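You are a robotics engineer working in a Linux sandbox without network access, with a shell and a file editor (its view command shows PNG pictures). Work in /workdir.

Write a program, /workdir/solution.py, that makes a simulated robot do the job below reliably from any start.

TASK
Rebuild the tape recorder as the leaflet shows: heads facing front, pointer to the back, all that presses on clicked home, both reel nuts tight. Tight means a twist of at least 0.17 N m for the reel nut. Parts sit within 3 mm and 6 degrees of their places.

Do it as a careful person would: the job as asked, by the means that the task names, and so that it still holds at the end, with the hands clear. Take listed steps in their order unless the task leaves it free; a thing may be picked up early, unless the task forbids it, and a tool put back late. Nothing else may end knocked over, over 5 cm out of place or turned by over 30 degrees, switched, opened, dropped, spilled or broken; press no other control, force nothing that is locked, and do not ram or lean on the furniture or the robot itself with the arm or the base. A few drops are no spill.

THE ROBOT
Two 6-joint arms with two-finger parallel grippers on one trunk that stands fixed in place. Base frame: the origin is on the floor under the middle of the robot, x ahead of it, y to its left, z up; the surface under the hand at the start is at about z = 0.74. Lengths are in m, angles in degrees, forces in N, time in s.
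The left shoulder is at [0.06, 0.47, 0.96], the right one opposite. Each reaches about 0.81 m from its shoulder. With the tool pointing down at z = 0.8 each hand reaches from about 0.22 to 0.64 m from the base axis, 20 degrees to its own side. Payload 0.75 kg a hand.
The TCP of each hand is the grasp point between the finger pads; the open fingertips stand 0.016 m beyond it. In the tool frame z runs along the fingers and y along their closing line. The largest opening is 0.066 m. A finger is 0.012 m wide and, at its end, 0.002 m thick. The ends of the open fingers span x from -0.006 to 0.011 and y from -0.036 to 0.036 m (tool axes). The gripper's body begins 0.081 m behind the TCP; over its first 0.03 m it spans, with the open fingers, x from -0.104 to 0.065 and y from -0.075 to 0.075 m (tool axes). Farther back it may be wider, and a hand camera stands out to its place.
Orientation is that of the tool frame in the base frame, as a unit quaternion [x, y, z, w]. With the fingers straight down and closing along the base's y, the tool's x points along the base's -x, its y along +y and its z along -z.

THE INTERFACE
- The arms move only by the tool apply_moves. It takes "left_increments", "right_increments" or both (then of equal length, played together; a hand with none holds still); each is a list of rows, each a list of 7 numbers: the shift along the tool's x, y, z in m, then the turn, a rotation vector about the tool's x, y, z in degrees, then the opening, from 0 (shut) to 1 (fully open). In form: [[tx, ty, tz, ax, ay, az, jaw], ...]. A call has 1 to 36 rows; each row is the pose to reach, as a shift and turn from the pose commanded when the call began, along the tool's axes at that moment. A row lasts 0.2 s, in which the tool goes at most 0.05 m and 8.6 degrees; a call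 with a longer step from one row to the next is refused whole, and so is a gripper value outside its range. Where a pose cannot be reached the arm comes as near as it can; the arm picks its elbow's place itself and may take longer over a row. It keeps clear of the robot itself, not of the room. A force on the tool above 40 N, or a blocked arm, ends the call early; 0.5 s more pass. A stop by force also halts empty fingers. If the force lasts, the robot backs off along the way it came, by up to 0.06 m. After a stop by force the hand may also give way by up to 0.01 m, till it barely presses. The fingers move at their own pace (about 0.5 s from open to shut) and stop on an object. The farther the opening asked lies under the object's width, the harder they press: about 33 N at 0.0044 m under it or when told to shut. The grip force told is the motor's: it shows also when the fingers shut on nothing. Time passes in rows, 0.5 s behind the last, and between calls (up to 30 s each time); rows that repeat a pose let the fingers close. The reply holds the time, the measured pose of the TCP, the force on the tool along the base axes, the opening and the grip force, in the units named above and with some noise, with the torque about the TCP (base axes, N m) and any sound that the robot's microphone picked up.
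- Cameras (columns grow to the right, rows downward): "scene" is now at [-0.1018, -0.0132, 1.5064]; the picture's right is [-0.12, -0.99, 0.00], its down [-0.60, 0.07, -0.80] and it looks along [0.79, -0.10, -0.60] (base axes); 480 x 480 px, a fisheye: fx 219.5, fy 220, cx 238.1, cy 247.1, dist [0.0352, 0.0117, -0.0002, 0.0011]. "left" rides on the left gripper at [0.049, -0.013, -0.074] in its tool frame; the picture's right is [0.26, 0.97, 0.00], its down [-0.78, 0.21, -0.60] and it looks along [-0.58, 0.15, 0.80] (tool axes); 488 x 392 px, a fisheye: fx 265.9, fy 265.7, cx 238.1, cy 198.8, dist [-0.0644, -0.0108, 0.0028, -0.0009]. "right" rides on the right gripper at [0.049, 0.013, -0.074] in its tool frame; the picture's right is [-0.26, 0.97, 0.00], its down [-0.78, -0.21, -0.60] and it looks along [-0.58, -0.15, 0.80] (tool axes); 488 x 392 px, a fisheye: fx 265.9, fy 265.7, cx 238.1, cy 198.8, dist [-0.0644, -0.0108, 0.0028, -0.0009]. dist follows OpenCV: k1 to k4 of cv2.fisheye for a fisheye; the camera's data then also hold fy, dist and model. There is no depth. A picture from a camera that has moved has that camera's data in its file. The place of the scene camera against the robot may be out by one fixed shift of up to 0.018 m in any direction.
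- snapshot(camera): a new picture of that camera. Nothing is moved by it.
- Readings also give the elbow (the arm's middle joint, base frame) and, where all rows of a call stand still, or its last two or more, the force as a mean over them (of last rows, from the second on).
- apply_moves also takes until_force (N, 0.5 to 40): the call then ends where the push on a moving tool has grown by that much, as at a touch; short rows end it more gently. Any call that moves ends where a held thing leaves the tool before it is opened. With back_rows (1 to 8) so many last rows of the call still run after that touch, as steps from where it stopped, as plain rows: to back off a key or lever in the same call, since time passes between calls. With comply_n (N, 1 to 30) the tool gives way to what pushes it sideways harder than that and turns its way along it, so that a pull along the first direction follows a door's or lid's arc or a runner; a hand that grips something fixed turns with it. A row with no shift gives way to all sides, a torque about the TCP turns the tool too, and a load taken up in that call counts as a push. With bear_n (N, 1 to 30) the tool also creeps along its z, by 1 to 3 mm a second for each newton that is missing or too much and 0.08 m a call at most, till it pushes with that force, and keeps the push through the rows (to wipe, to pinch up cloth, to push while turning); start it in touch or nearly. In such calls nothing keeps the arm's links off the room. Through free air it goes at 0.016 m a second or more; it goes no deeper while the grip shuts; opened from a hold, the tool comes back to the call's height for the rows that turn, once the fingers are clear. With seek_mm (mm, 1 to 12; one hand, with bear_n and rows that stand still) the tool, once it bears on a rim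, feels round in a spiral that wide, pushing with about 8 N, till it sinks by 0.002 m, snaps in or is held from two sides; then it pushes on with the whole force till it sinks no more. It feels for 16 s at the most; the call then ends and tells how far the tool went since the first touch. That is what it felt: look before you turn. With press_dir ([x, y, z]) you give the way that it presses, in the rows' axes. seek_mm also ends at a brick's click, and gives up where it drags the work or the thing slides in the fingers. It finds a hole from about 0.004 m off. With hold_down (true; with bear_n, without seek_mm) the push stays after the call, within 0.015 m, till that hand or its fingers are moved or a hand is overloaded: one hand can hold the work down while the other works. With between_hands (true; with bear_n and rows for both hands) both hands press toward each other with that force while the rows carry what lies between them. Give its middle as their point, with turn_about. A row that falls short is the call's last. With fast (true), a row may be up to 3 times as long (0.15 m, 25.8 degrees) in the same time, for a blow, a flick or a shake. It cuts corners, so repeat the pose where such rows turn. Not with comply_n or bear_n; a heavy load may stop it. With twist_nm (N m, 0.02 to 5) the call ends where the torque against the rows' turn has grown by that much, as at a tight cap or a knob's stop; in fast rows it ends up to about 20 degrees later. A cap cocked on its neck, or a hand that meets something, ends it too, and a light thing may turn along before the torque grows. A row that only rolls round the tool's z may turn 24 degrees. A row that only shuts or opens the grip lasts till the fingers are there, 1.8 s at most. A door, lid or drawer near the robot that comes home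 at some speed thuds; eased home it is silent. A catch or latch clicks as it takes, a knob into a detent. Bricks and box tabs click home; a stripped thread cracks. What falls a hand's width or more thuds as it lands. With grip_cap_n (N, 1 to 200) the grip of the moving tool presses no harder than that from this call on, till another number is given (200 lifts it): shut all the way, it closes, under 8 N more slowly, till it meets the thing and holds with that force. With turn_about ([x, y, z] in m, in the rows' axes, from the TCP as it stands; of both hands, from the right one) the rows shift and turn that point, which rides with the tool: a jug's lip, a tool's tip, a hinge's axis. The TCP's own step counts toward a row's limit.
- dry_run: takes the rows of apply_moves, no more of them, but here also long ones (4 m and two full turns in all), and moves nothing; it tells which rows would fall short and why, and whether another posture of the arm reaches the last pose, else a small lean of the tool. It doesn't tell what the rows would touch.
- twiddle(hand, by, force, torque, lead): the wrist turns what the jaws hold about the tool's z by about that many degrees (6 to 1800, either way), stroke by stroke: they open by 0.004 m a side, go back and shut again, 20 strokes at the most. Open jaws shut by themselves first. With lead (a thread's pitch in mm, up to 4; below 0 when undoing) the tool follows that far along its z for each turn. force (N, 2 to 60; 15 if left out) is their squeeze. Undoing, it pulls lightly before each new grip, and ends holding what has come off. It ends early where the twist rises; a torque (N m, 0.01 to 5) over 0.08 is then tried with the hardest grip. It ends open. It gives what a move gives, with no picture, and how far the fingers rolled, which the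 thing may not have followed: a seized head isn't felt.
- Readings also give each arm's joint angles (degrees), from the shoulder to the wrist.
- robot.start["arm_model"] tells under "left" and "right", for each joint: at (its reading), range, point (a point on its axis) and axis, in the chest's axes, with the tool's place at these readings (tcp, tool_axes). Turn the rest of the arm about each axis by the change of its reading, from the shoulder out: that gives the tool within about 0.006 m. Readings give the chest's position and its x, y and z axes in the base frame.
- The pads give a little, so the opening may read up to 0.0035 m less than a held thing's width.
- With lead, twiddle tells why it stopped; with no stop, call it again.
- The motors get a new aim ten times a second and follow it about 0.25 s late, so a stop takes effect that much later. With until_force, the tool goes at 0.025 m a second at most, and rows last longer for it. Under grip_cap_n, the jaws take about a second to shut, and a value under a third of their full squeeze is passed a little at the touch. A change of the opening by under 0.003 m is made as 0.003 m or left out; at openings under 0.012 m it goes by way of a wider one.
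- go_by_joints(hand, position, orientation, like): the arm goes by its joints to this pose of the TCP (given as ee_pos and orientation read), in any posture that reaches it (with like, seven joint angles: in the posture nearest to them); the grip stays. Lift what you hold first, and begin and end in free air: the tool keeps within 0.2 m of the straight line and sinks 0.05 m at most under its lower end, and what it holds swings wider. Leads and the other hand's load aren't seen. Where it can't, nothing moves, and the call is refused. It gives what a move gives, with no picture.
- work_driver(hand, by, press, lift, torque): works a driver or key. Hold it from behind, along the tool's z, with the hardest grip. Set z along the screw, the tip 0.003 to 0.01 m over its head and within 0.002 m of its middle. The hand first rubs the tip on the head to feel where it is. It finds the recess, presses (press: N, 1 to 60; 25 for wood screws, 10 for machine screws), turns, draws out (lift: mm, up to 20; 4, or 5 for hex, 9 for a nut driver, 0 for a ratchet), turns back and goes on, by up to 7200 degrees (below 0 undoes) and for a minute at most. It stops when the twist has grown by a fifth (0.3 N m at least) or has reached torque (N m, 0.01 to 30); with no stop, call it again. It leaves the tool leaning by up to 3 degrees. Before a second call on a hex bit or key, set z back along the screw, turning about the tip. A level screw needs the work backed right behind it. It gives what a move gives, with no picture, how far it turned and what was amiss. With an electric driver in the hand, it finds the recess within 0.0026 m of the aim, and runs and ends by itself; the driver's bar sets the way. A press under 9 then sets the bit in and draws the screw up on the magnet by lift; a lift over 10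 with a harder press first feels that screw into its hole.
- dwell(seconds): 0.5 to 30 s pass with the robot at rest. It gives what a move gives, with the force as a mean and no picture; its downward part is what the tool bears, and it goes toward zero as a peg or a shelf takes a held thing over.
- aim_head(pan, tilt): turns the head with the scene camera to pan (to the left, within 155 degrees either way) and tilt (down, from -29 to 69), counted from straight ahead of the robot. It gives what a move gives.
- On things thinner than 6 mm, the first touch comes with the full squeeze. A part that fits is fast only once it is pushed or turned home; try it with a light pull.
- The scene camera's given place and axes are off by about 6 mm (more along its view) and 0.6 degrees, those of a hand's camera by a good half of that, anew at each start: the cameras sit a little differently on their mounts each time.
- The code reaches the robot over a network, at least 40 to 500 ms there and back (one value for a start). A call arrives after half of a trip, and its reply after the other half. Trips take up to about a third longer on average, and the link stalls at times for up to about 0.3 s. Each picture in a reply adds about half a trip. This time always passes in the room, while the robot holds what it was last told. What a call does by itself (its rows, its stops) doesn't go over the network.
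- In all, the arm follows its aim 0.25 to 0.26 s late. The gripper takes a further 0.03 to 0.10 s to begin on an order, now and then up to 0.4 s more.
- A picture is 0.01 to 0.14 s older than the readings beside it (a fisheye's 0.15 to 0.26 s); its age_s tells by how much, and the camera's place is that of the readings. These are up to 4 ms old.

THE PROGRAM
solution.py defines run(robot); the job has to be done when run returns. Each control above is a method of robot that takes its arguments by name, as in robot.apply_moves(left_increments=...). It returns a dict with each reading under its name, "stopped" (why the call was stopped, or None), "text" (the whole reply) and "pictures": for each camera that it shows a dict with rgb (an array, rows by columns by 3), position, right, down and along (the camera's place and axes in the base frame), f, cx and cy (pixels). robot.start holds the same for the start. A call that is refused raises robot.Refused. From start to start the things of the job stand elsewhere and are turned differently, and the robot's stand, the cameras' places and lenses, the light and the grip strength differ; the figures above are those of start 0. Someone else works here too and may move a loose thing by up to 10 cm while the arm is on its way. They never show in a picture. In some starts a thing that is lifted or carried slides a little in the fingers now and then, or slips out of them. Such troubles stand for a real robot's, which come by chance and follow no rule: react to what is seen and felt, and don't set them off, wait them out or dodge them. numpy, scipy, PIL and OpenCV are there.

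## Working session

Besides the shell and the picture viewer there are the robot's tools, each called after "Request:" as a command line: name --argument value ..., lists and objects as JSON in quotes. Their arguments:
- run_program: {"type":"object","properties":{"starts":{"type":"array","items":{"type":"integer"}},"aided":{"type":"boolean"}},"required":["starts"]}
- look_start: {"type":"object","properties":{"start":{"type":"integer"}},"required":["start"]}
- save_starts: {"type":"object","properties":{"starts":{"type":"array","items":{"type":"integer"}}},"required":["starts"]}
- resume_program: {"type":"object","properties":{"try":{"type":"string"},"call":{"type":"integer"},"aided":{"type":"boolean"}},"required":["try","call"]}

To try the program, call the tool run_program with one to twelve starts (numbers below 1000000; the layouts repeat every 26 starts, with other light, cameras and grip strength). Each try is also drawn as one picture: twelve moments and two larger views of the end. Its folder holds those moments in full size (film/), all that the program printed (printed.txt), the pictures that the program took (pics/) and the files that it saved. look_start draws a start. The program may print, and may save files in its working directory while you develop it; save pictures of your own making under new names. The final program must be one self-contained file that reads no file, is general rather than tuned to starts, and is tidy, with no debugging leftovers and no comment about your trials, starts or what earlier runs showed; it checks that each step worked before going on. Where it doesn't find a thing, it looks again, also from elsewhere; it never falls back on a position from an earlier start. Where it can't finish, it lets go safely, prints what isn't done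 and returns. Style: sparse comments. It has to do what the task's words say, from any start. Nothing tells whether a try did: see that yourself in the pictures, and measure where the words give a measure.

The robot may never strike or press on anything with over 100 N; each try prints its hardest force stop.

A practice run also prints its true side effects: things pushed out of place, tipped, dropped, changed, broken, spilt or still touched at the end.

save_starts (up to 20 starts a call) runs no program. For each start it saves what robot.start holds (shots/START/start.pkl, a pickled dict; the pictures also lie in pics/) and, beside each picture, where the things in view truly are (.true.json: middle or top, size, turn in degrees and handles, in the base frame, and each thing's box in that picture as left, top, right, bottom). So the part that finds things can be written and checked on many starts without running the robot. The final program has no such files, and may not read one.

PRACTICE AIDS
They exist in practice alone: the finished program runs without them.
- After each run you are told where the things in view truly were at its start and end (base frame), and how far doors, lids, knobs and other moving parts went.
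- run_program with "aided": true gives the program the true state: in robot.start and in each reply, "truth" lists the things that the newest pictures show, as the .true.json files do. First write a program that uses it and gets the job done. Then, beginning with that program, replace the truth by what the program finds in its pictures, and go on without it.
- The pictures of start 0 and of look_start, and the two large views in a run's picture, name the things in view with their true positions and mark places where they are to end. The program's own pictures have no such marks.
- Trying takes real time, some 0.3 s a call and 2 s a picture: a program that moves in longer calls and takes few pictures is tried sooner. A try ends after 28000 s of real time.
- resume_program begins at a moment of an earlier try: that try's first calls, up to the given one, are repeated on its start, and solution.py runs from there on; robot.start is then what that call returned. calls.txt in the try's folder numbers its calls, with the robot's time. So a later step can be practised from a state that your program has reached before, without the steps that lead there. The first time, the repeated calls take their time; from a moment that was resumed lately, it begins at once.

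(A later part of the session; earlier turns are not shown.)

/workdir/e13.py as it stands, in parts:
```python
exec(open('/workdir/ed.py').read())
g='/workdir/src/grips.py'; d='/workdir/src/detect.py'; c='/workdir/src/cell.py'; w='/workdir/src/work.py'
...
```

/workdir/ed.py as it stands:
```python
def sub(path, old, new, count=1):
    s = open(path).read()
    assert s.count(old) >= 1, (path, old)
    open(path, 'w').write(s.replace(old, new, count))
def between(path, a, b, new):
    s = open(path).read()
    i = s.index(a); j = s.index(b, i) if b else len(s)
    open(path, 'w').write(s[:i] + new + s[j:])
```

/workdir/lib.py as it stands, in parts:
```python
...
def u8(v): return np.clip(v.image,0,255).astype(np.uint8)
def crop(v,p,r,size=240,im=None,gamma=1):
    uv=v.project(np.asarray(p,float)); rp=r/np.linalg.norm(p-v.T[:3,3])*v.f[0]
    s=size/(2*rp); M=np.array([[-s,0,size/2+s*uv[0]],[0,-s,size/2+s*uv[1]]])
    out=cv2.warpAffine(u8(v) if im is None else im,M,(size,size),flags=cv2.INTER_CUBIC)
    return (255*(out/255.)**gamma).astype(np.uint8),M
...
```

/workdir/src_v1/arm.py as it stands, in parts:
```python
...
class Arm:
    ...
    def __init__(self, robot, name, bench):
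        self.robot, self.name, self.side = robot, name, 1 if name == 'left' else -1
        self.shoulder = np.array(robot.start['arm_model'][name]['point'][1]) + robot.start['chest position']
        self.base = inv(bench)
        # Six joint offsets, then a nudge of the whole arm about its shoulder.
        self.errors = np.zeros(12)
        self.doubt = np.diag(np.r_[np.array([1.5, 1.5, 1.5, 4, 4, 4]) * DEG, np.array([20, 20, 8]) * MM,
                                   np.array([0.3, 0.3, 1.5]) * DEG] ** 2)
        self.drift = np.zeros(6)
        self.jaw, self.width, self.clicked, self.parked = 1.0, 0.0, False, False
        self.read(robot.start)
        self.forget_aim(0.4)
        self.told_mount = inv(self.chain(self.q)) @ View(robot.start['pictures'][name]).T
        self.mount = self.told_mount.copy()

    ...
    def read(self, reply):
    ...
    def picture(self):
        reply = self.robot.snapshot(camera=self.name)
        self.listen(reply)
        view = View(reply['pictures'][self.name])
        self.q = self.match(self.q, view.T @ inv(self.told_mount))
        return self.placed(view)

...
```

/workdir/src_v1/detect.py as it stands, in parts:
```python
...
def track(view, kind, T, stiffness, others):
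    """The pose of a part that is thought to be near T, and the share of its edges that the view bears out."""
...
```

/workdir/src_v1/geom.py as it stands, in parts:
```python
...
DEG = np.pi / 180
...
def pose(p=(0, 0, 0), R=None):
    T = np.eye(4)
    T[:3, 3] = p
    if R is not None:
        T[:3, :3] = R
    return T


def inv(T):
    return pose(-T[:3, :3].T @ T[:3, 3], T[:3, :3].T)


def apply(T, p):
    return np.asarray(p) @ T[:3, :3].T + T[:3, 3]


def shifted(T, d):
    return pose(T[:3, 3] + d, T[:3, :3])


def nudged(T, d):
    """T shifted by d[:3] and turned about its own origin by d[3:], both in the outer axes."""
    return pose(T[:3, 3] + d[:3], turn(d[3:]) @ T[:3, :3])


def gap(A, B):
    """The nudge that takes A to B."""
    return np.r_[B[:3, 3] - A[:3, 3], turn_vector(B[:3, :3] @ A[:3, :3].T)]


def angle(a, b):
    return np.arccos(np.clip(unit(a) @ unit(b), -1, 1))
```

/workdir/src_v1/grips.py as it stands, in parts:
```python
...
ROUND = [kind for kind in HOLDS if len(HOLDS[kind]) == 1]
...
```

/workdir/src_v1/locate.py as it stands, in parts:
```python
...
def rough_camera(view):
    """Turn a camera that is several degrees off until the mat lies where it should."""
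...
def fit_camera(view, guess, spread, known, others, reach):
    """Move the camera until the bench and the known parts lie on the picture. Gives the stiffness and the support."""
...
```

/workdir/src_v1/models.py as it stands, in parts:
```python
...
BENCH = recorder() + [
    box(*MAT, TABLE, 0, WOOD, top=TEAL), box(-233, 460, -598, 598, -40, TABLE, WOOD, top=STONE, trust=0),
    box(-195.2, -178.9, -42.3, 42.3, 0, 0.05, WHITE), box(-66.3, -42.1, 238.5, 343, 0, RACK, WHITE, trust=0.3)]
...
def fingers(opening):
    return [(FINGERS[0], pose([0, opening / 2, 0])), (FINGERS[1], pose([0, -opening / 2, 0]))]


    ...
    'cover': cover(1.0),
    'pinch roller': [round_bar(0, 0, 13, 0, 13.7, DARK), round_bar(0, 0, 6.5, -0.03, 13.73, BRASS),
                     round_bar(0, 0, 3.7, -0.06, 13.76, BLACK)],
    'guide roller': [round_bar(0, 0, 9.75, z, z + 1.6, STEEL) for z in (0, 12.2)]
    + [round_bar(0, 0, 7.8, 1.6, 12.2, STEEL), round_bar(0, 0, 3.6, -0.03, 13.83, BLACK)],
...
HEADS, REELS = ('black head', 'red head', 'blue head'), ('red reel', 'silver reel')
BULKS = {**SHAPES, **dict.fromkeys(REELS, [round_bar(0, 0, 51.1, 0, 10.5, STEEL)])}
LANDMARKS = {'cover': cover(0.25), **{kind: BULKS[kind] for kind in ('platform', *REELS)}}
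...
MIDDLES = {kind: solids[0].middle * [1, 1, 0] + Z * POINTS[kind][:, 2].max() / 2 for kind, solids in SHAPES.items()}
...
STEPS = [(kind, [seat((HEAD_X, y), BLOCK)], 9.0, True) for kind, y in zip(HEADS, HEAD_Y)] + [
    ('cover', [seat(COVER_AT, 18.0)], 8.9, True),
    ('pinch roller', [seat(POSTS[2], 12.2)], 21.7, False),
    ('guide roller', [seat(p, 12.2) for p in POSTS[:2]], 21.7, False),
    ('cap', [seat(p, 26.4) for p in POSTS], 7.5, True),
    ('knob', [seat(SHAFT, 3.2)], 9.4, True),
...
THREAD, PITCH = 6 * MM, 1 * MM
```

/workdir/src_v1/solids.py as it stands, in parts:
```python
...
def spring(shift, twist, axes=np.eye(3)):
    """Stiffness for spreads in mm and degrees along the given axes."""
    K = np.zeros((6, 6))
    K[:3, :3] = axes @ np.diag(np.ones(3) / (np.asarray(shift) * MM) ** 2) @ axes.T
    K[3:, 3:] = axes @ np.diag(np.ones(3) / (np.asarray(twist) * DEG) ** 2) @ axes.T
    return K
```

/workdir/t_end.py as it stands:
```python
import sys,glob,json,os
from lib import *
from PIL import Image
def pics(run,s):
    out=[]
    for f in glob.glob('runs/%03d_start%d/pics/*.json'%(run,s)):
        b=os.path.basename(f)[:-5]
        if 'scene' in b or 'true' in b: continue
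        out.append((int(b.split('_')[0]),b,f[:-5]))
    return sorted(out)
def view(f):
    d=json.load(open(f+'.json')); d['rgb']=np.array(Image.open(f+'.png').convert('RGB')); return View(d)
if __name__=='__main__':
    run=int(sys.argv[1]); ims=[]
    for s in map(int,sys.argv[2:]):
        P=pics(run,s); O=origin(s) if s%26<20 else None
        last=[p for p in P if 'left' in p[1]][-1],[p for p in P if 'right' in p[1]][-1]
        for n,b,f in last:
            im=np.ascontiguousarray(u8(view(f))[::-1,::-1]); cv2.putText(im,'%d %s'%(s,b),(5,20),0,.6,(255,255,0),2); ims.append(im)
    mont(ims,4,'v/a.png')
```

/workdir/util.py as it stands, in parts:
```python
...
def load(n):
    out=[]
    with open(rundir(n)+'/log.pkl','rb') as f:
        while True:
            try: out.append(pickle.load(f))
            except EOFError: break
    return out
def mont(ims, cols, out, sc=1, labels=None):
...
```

View /workdir/v/a.png

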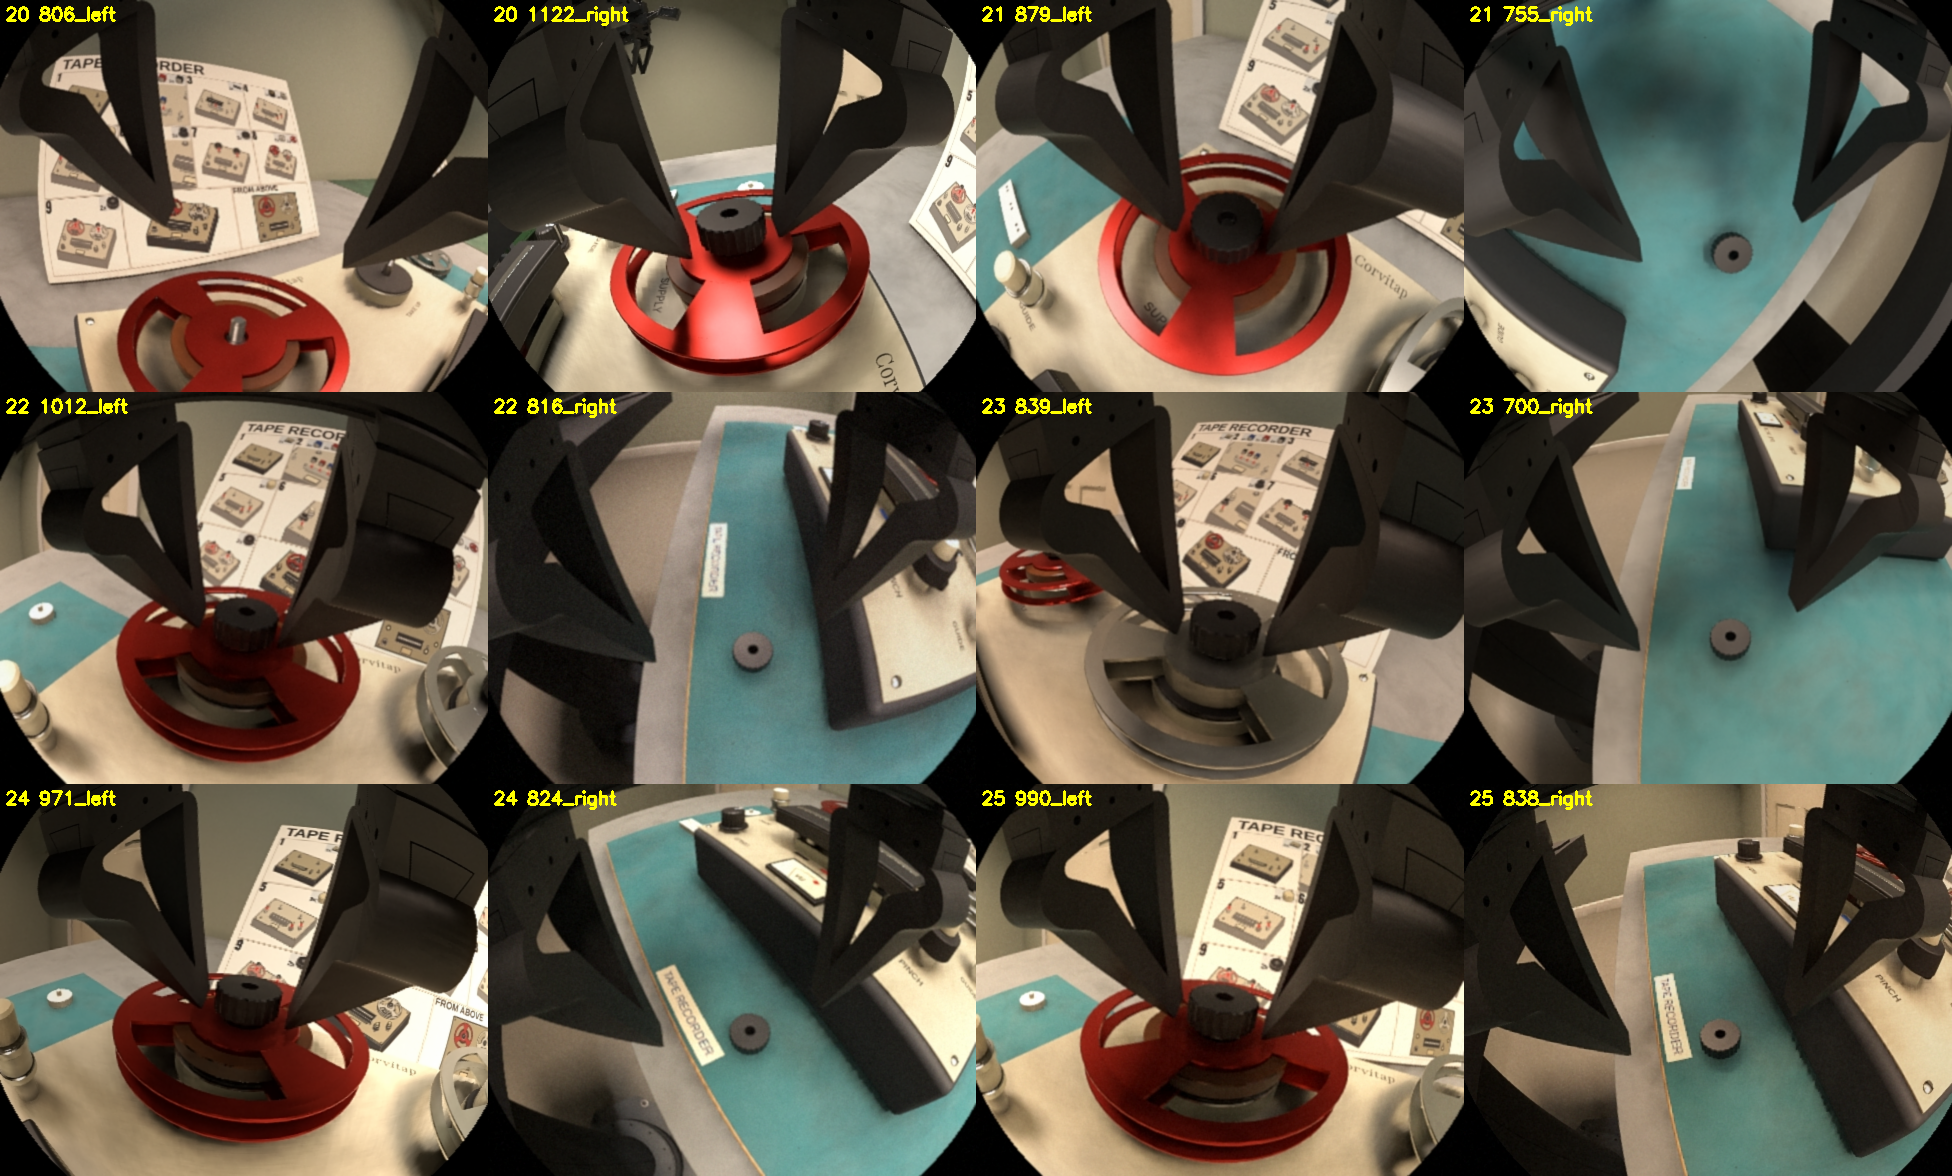

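```bash
cd /workdir; cat > t_ver.py <<'EOF'
"""python t_ver.py RUN start:x:y ...  -> measured end poses + crops v/ver_K.png"""
import sys
from t_end import *
from multiprocessing import Pool
SEATS=[(k,T) for k,seats,_,_ in STEPS for T in seats]
SEATS=[(k,shifted(T,-Z*THREAD) if k=='nut' else T) for k,T in SEATS]
def one(a):
    run,arg=a; s,x,y=arg.split(':'); s=int(s); O=np.array([float(x),float(y),.7513])
    P=pics(run,s); cams=[json.load(open(f+'.json')) for n,b,f in P]; cache={}
    def located(i):
        if i not in cache:
            v=view(P[i][2]); v.T=shifted(v.T,-O); g=v.T.copy(); cache[i]=None
            for _ in range(1):
                rough_camera(v); _,sup=fit_camera(v,g,np.linalg.inv(spring(12,4)),[],[],24)
                if sup>.4: cache[i]=v
        return cache[i]
    def near(p,lo,hi):
        out=[]
        for i,c in enumerate(cams):
            d=p+O-c['position']
            if lo<=i/len(P)<=hi and np.linalg.norm(d)<.24 and angle(d,np.array(c['along']))<42*DEG: out.append(i)
        return out[::-1]
    ims=[];lines=[]
    for j,(k,T) in enumerate(SEATS):
        if k not in HEADS+('cap','knob','nut','guide roller','pinch roller'): continue
        p=apply(T,MIDDLES[k]); best=None
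        others=[(BENCH,np.eye(4))]+[(BULKS[a],B) for a,B in SEATS if B is not T and (k not in HEADS or a in HEADS)]
        for i in near(p,0,.5 if k in HEADS else 1)[:40 if k in HEADS else 10]:
            v=located(i)
            if v is None: continue
            F,share=track(v,k,T,spring(1.2,(1.5,1.5,.02 if k in ROUND and k!='knob' else 3)),others)
            if best is None or share>best[0]: best=share,F,v,i
            if share>.62: break
        if best is None: lines.append('%s none'%k); ims.append(np.zeros((150,150,3),np.uint8)); continue
        share,F,v,i=best; d=gap(T,F)/U6
        lines.append('%s %.2f dz%.1f xy%.1f r%.0f'%(k[:5],share,d[2],np.hypot(*d[:2]),np.linalg.norm(d[3:])))
        im=crop(v,p,.026,150,gamma=.8)[0].copy(); cv2.putText(im,'%d %s %d'%(s,k[:5],P[i][0]),(2,12),0,.4,(0,255,0),1); ims.append(im)
    return s,lines,ims
if __name__=='__main__':
    run=int(sys.argv[1]); allims=[]
    with Pool(2) as Q:
        for s,lines,ims in Q.imap(one,[(run,a) for a in sys.argv[2:]]):
            print(s,' | '.join(lines),flush=True); allims+=ims
    for k in range(0,len(allims),72): mont(allims[k:k+72],12,'v/ver_%d.png'%(k//72))
EOF
time timeout 570 python -u t_ver.py 20 20:0.4785:-0.124 21:0.477:0.075 22:0.527:0.025 23:0.5275:0.175 24:0.527:0.025 25:0.527:0.025 290:0.527:-0.025 292:0.527:0.025 293:0.527:0.025 297:0.5275:0.075 298:0.5275:-0.075 300:0.5275:0.025 2>&1 | cut -c1-400
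```

```text
20 black 0.72 dz0.6 xy0.4 r1 | red h 0.75 dz0.7 xy0.5 r1 | blue  0.82 dz1.0 xy0.5 r1 | pinch 0.73 dz0.7 xy0.4 r1 | guide 0.64 dz1.6 xy1.6 r1 | guide 0.76 dz0.5 xy0.5 r1 | cap 0.76 dz1.7 xy1.9 r1 | cap 0.71 dz-1.6 xy2.7 r1 | cap 0.76 dz1.3 xy0.3 r1 | knob 0.68 dz1.6 xy1.1 r4 | nut 0.73 dz6.8 xy2.9 r1 | nut none
21 black 0.85 dz0.6 xy0.8 r2 | red h 0.86 dz0.9 xy0.7 r1 | blue  0.82 dz0.6 xy0.6 r1 | pinch 0.71 dz0.4 xy0.4 r0 | guide 0.73 dz0.6 xy0.2 r1 | guide 0.73 dz0.6 xy0.6 r0 | cap 0.43 dz-0.4 xy6.1 r2 | cap 0.73 dz1.1 xy0.4 r1 | cap 0.82 dz1.2 xy0.3 r1 | knob 0.28 dz-0.1 xy0.4 r2 | nut 0.66 dz6.3 xy0.2 r1 | nut none
22 black 0.71 dz0.6 xy0.9 r2 | red h 0.77 dz0.3 xy0.9 r2 | blue  0.72 dz0.6 xy0.4 r2 | pinch roller none | guide 0.78 dz0.3 xy0.4 r0 | guide 0.42 dz1.4 xy0.4 r0 | cap 0.47 dz-1.2 xy5.5 r1 | cap 0.69 dz1.0 xy0.3 r1 | cap none | knob 0.17 dz0.4 xy0.5 r1 | nut none | nut none
23 black 0.86 dz0.4 xy0.5 r1 | red h 0.85 dz0.7 xy0.2 r2 | blue  0.79 dz0.6 xy0.5 r1 | pinch 0.79 dz0.3 xy0.5 r1 | guide 0.66 dz0.4 xy0.7 r1 | guide 0.63 dz0.1 xy4.4 r1 | cap 0.83 dz0.4 xy0.8 r1 | cap 0.63 dz1.0 xy0.5 r1 | cap 0.79 dz1.1 xy0.3 r2 | knob 0.15 dz0.1 xy2.1 r4 | nut none | nut none
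24 black 0.72 dz0.5 xy1.2 r2 | red h 0.80 dz1.1 xy0.8 r3 | blue  0.77 dz-0.0 xy0.6 r1 | pinch 0.74 dz0.6 xy0.5 r0 | guide 0.66 dz0.3 xy0.2 r1 | guide 0.56 dz0.5 xy0.8 r0 | cap 0.77 dz0.2 xy0.5 r0 | cap 0.65 dz1.2 xy0.4 r1 | cap 0.74 dz1.4 xy0.3 r1 | knob 0.64 dz0.4 xy0.2 r2 | nut 0.68 dz3.7 xy0.4 r1 | nut 0.73 dz3.6 xy0.6 r1
25 black 0.65 dz0.8 xy0.7 r1 | red h 0.82 dz1.6 xy0.5 r2 | blue  0.76 dz0.0 xy0.7 r1 | pinch 0.86 dz-0.4 xy1.8 r1 | guide 0.67 dz0.6 xy0.3 r0 | guide 0.74 dz0.5 xy0.6 r0 | cap 0.69 dz0.6 xy0.7 r1 | cap 0.73 dz1.1 xy0.4 r1 | cap 0.69 dz0.5 xy0.5 r1 | knob 0.59 dz0.4 xy0.2 r3 | nut none | nut none
290 black 0.78 dz1.0 xy0.6 r2 | red h 0.79 dz-0.1 xy0.4 r1 | blue  0.74 dz0.5 xy0.5 r3 | pinch 0.74 dz0.7 xy0.4 r1 | guide 0.66 dz1.0 xy0.4 r1 | guide 0.71 dz0.8 xy0.1 r1 | cap 0.62 dz1.0 xy0.3 r1 | cap 0.74 dz1.3 xy0.5 r1 | cap 0.82 dz1.2 xy0.3 r1 | knob 0.13 dz-0.3 xy3.5 r2 | nut none | nut none
292 black 0.70 dz1.2 xy0.4 r1 | red h 0.75 dz0.5 xy1.1 r3 | blue  0.47 dz0.6 xy4.1 r1 | pinch 0.74 dz0.3 xy1.0 r0 | guide 0.70 dz0.6 xy0.6 r1 | guide 0.68 dz0.5 xy0.8 r0 | cap 0.66 dz0.6 xy0.8 r0 | cap 0.74 dz0.2 xy0.6 r1 | cap 0.91 dz0.5 xy0.5 r0 | knob 0.42 dz0.6 xy0.4 r3 | nut none | nut none
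293 black 0.72 dz0.7 xy0.5 r1 | red h 0.78 dz1.4 xy0.3 r1 | blue  0.75 dz0.1 xy0.6 r1 | pinch 0.70 dz0.5 xy0.5 r1 | guide 0.73 dz0.7 xy0.1 r1 | guide 0.79 dz0.5 xy0.6 r0 | cap 0.51 dz-1.2 xy5.3 r0 | cap 0.78 dz0.5 xy0.4 r0 | cap 0.83 dz1.0 xy0.5 r1 | knob 0.17 dz2.4 xy2.7 r2 | nut none | nut none
297 black 0.74 dz0.3 xy0.8 r2 | red h 0.82 dz0.7 xy0.6 r2 | blue  0.82 dz-0.1 xy0.4 r2 | pinch 0.60 dz0.7 xy0.3 r1 | guide 0.72 dz1.0 xy0.3 r0 | guide 0.15 dz0.2 xy1.2 r0 | cap 0.66 dz1.2 xy0.1 r1 | cap none | cap 0.62 dz0.1 xy1.1 r1 | knob 0.54 dz0.2 xy0.3 r1 | nut 0.63 dz5.6 xy0.9 r1 | nut none
298 black 0.72 dz0.0 xy0.4 r0 | red h 0.72 dz0.5 xy0.6 r1 | blue  0.80 dz0.4 xy1.0 r1 | pinch 0.72 dz0.8 xy0.7 r1 | guide 0.66 dz0.8 xy0.9 r1 | guide 0.65 dz0.6 xy0.6 r0 | cap 0.70 dz0.6 xy0.8 r0 | cap 0.59 dz1.4 xy0.5 r1 | cap 0.92 dz1.2 xy0.4 r1 | knob 0.34 dz3.8 xy2.8 r1 | nut none | nut none
300 black 0.74 dz0.2 xy0.5 r1 | red h 0.83 dz0.4 xy0.4 r1 | blue  0.77 dz2.2 xy1.0 r2 | pinch 0.83 dz0.2 xy1.2 r1 | guide 0.66 dz0.3 xy0.8 r0 | guide 0.74 dz0.6 xy0.8 r0 | cap 0.75 dz0.1 xy0.6 r1 | cap 0.63 dz1.0 xy0.3 r1 | cap 0.66 dz1.2 xy0.5 r2 | knob 0.58 dz-0.1 xy0.9 r1 | nut none | nut 0.74 dz4.0 xy0.8 r1
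real	1m20.674s
user	2m33.434s
sys	0m1.123s
```

```bash
cd /workdir; cat > e.py <<'EOF'
exec(open('/workdir/ed.py').read())
sub('t_ver.py','''            for _ in range(1):
                rough_camera(v); _,sup=fit_camera(v,g,np.linalg.inv(spring(12,4)),[],[],24)
                if sup>.4: cache[i]=v''','''            late=i/len(P)>.76
            marks=[(LANDMARKS[k],T) for k,T in SEATS if k in LANDMARKS and late]
            v.riders=[(s,inv(told(P[i][1]))@T) for s,T in fingers(.034 if late else .066)]
            best=.36
            for d in [None]+([(0,0,0),(4,0,0),(-4,0,0),(0,4,0),(0,-4,0),(0,0,4),(0,0,-4)] if late else []):
                v.T=g.copy()
                if d is None: rough_camera(v)
                else: v.T=nudged(g,np.r_[0,0,0,np.array(d)*DEG])
                _,sup=fit_camera(v,g,np.linalg.inv(spring(12,4)),marks,[],30)
                if sup>best: best,keep=sup,v.T.copy()
                if sup>.6: break
            if best>.36: v.T=keep; cache[i]=v''')
sub('t_ver.py','''def one(a):''','''def told(name):
    s=1 if 'left' in name else -1
    u,_,vt=np.linalg.svd(np.c_[[.26*s,.97,0],[-.78,.21*s,-.6],[-.58,.15*s,.8]])
    return pose([.049,-.013*s,-.074],u@vt)
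def one(a):''')
sub('t_ver.py','''[:40 if k in HEADS else 10]''','''[:40 if k in HEADS else 3 if k=='nut' else 25]''')
EOF
python e.py; time timeout 570 python -u t_ver.py 20 20:0.4785:-0.124 21:0.477:0.075 22:0.527:0.025 23:0.5275:0.175 24:0.527:0.025 25:0.527:0.025 290:0.527:-0.025 292:0.527:0.025 293:0.527:0.025 297:0.5275:0.075 298:0.5275:-0.075 300:0.5275:0.025 2>&1 | awk -F'|' '{split($1,a," "); print a[1],$7,$8,$9,$10,$11,$12}'
```

```text
20  cap 0.76 dz0.4 xy0.5 r1   cap 0.78 dz-0.2 xy0.3 r0   cap 0.75 dz1.5 xy0.3 r1   knob 0.68 dz0.2 xy0.4 r3   nut 0.77 dz1.1 xy1.5 r0   nut 0.68 dz0.8 xy0.8 r1
21  cap 0.75 dz0.1 xy0.4 r0   cap 0.73 dz0.9 xy0.3 r1   cap 0.83 dz0.9 xy0.3 r1   knob 0.29 dz-0.1 xy0.7 r2   nut 0.59 dz1.2 xy0.4 r2   nut 0.79 dz0.4 xy1.7 r1
22  cap 0.47 dz-1.3 xy5.6 r1   cap 0.74 dz0.6 xy0.4 r1   cap 0.72 dz0.4 xy0.3 r2   knob 0.24 dz2.0 xy1.4 r3   nut 0.63 dz0.4 xy1.5 r1   nut 0.75 dz-0.1 xy0.7 r0
23  cap 0.83 dz0.3 xy0.5 r1   cap 0.63 dz1.0 xy0.5 r1   cap 0.82 dz-5.2 xy4.2 r1   knob 0.15 dz0.0 xy2.1 r4   nut 0.36 dz0.3 xy1.3 r0   nut 0.63 dz0.8 xy2.1 r2
24  cap 0.77 dz0.1 xy0.4 r0   cap 0.63 dz0.8 xy0.3 r1   cap 0.76 dz1.0 xy0.3 r1   knob 0.64 dz0.2 xy0.5 r2   nut 0.68 dz0.1 xy0.6 r1   nut 0.79 dz-1.1 xy1.0 r1
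25  cap 0.73 dz0.1 xy0.2 r1   cap 0.74 dz-0.4 xy0.2 r0   cap 0.73 dz0.6 xy0.5 r1   knob 0.60 dz0.1 xy0.4 r1   nut 0.60 dz0.8 xy1.3 r1   nut 0.79 dz-1.1 xy0.9 r1
290  cap 0.62 dz1.0 xy0.3 r1   cap 0.74 dz0.8 xy0.3 r1   cap 0.83 dz0.8 xy0.3 r1   knob 0.51 dz-0.2 xy0.6 r1   nut 0.72 dz0.4 xy1.9 r1   nut 0.75 dz0.4 xy1.9 r1
292  cap 0.66 dz0.5 xy0.8 r0   cap 0.67 dz-0.4 xy0.3 r0   cap 0.71 dz0.6 xy0.3 r1   knob 0.55 dz0.6 xy0.4 r3   nut 0.72 dz0.4 xy1.3 r1   nut 0.83 dz-0.7 xy1.4 r1
293  cap 0.67 dz1.1 xy1.3 r0   cap 0.78 dz0.3 xy0.1 r1   cap 0.79 dz0.2 xy0.5 r1   knob 0.65 dz1.3 xy0.2 r2   nut 0.64 dz0.6 xy0.8 r3   nut 0.73 dz0.6 xy1.1 r1
297  cap 0.81 dz0.5 xy0.3 r1   cap 0.66 dz-0.2 xy0.7 r1   cap 0.78 dz0.6 xy0.2 r1   knob 0.54 dz0.1 xy0.2 r1   nut 0.69 dz-0.4 xy0.2 r1   nut 0.78 dz0.4 xy2.0 r1
298  cap 0.81 dz0.7 xy0.5 r1   cap 0.72 dz1.3 xy1.0 r1   cap 0.92 dz1.2 xy0.3 r1   knob 0.60 dz1.1 xy1.1 r2   nut 0.73 dz0.3 xy1.4 r1   nut 0.70 dz0.5 xy1.7 r2
300  cap 0.80 dz1.0 xy0.5 r1   cap 0.63 dz1.0 xy0.3 r1   cap 0.63 dz-0.5 xy0.7 r1   knob 0.66 dz0.1 xy0.7 r1   nut 0.64 dz0.7 xy1.5 r0   nut 0.75 dz-0.2 xy1.3 r1
real	1m40.193s
user	3m14.052s
sys	0m1.110s
```

View /workdir/v/ver_0.png

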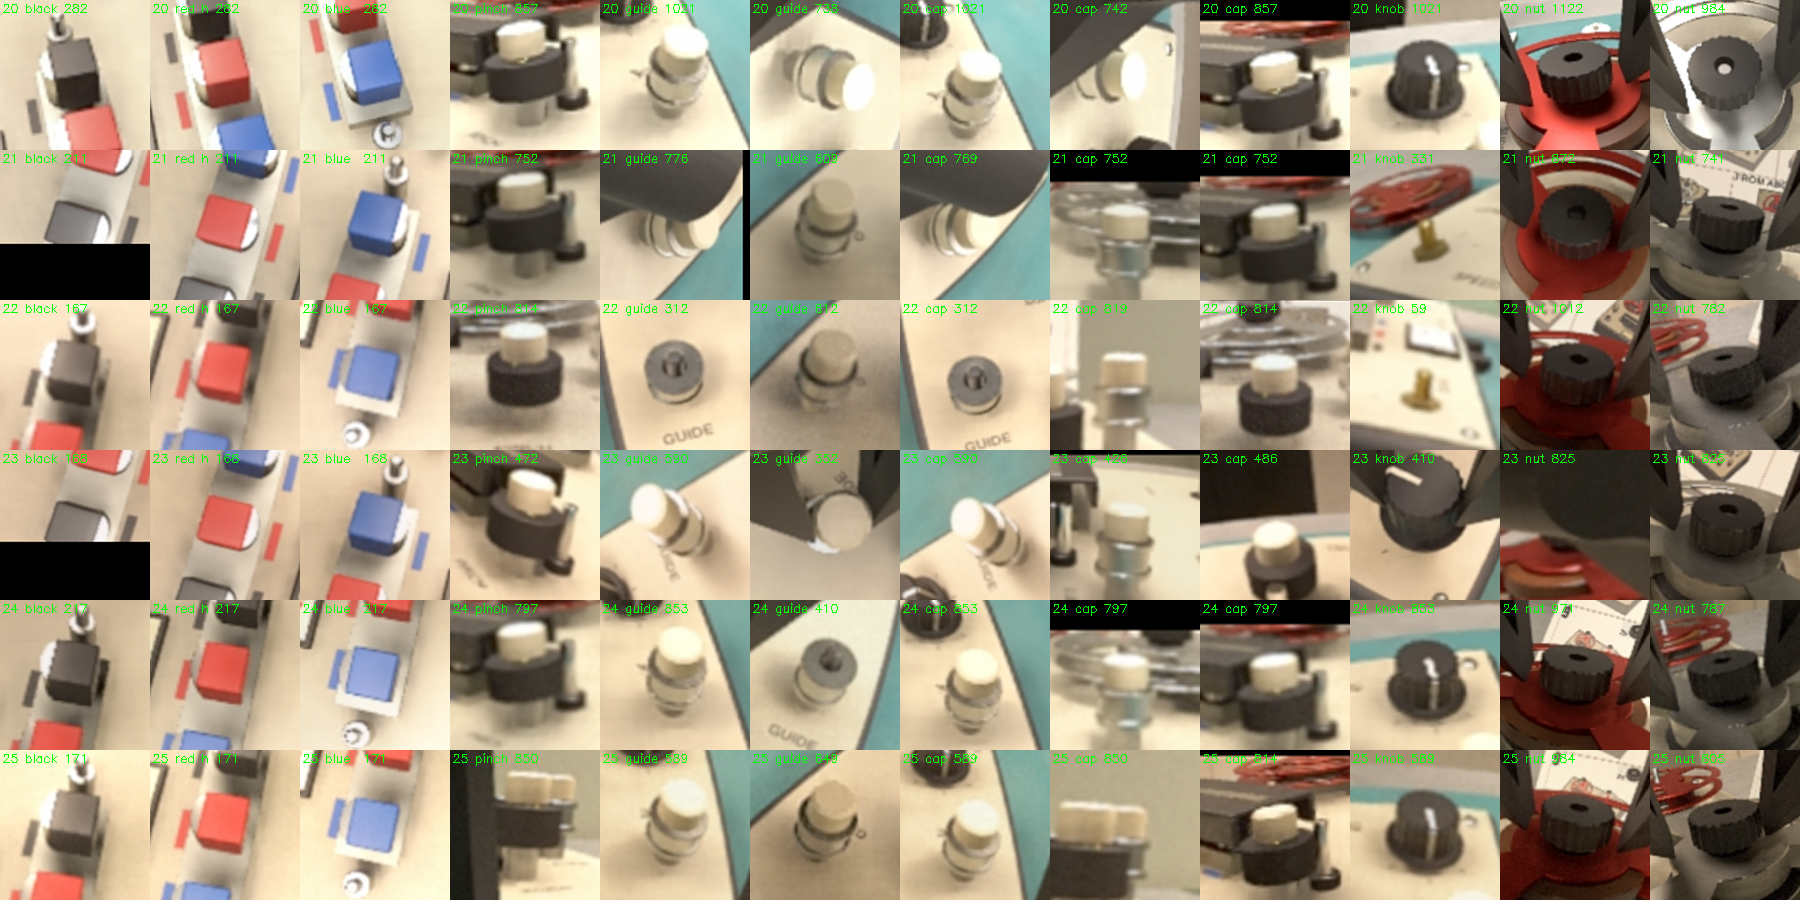

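View /workdir/v/ver_1.png

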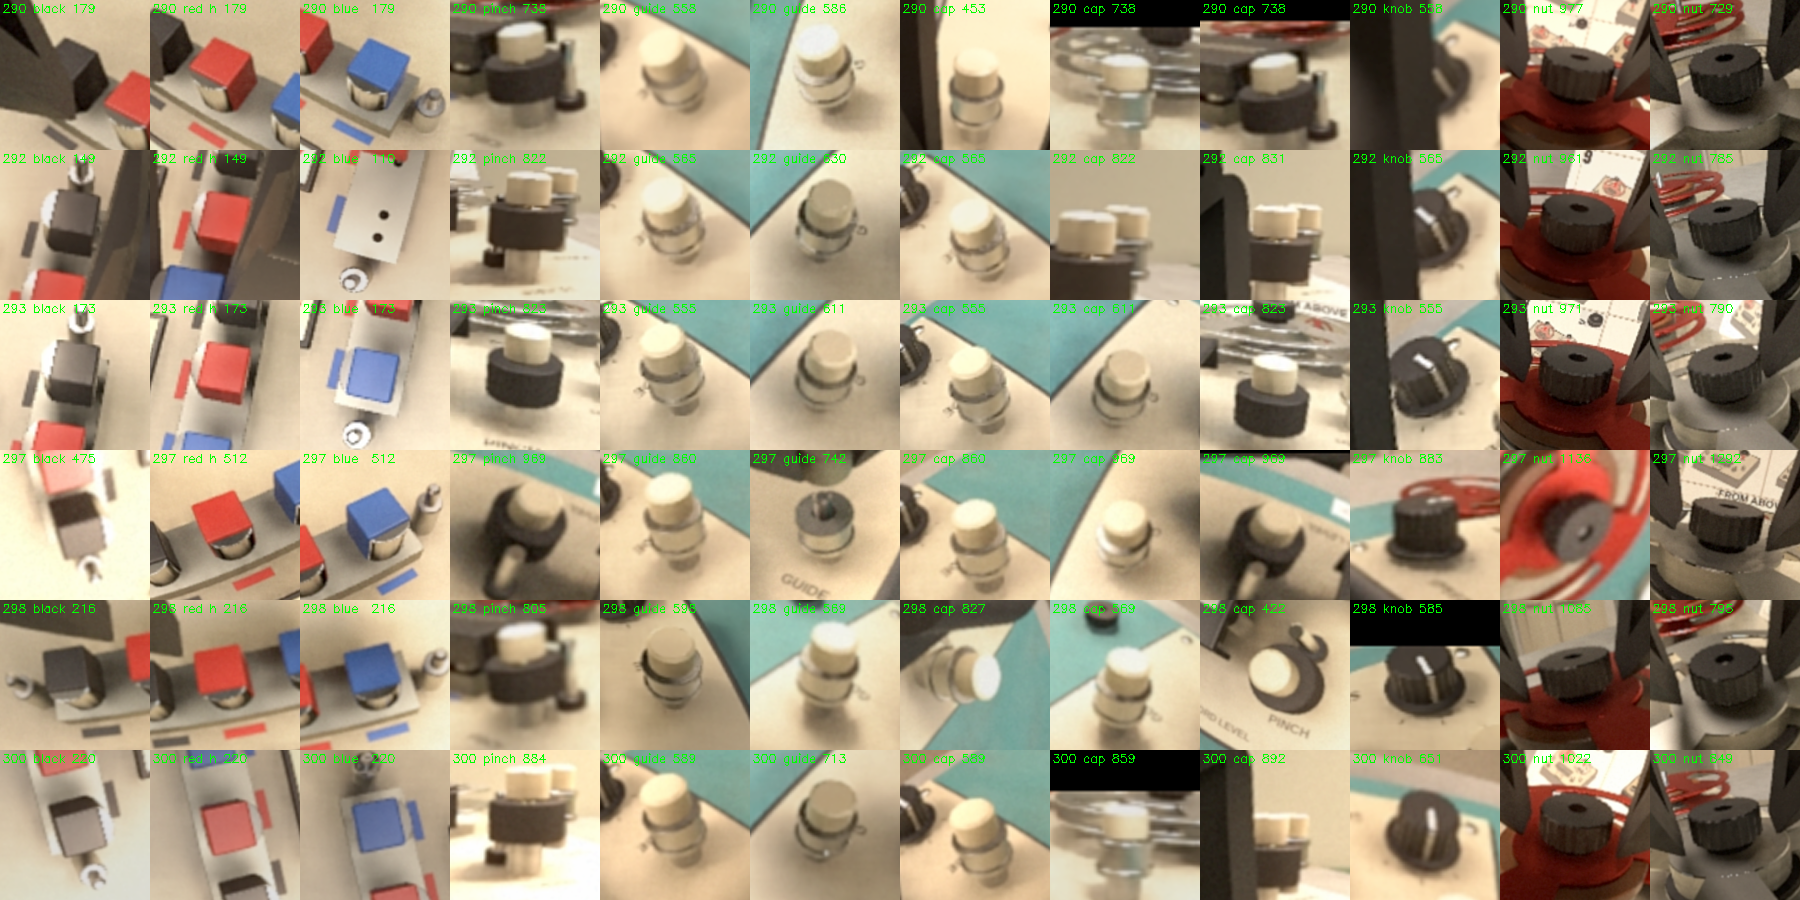

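```bash
cd /workdir; head -5 runs/020_start20/calls.txt; cat > t_seq.py <<'EOF'
import sys
from t_end import *
run,s,a,b=map(int,sys.argv[1:5]); step=int(sys.argv[5]) if len(sys.argv)>5 else 1
T=[l.split() for l in open('runs/%03d_start%d/calls.txt'%(run,s)) if 'snapshot' in l]
P=[p for p in pics(run,s) if p[0]>0]; ims=[]
print(len(T),len(P))
for (n,bn,f),t in list(zip(P,T))[::step]:
    if a<=float(t[1])<=b:
        im=cv2.resize(u8(view(f))[::-1,::-1],None,fx=.55,fy=.55,interpolation=cv2.INTER_AREA); cv2.putText(im,'%s c%s t%s'%(bn,t[0],t[1]),(3,14),0,.45,(255,255,0),1); ims.append(im)
mont(ims[:56],7,'v/a.png'); print(len(ims))
EOF
python t_seq.py 20 20 1150 1560
```

```text
1 4.9 s apply_moves
2 8.0 s apply_moves
3 8.1 s snapshot
4 11.2 s apply_moves
5 11.3 s snapshot
210 210
53
```

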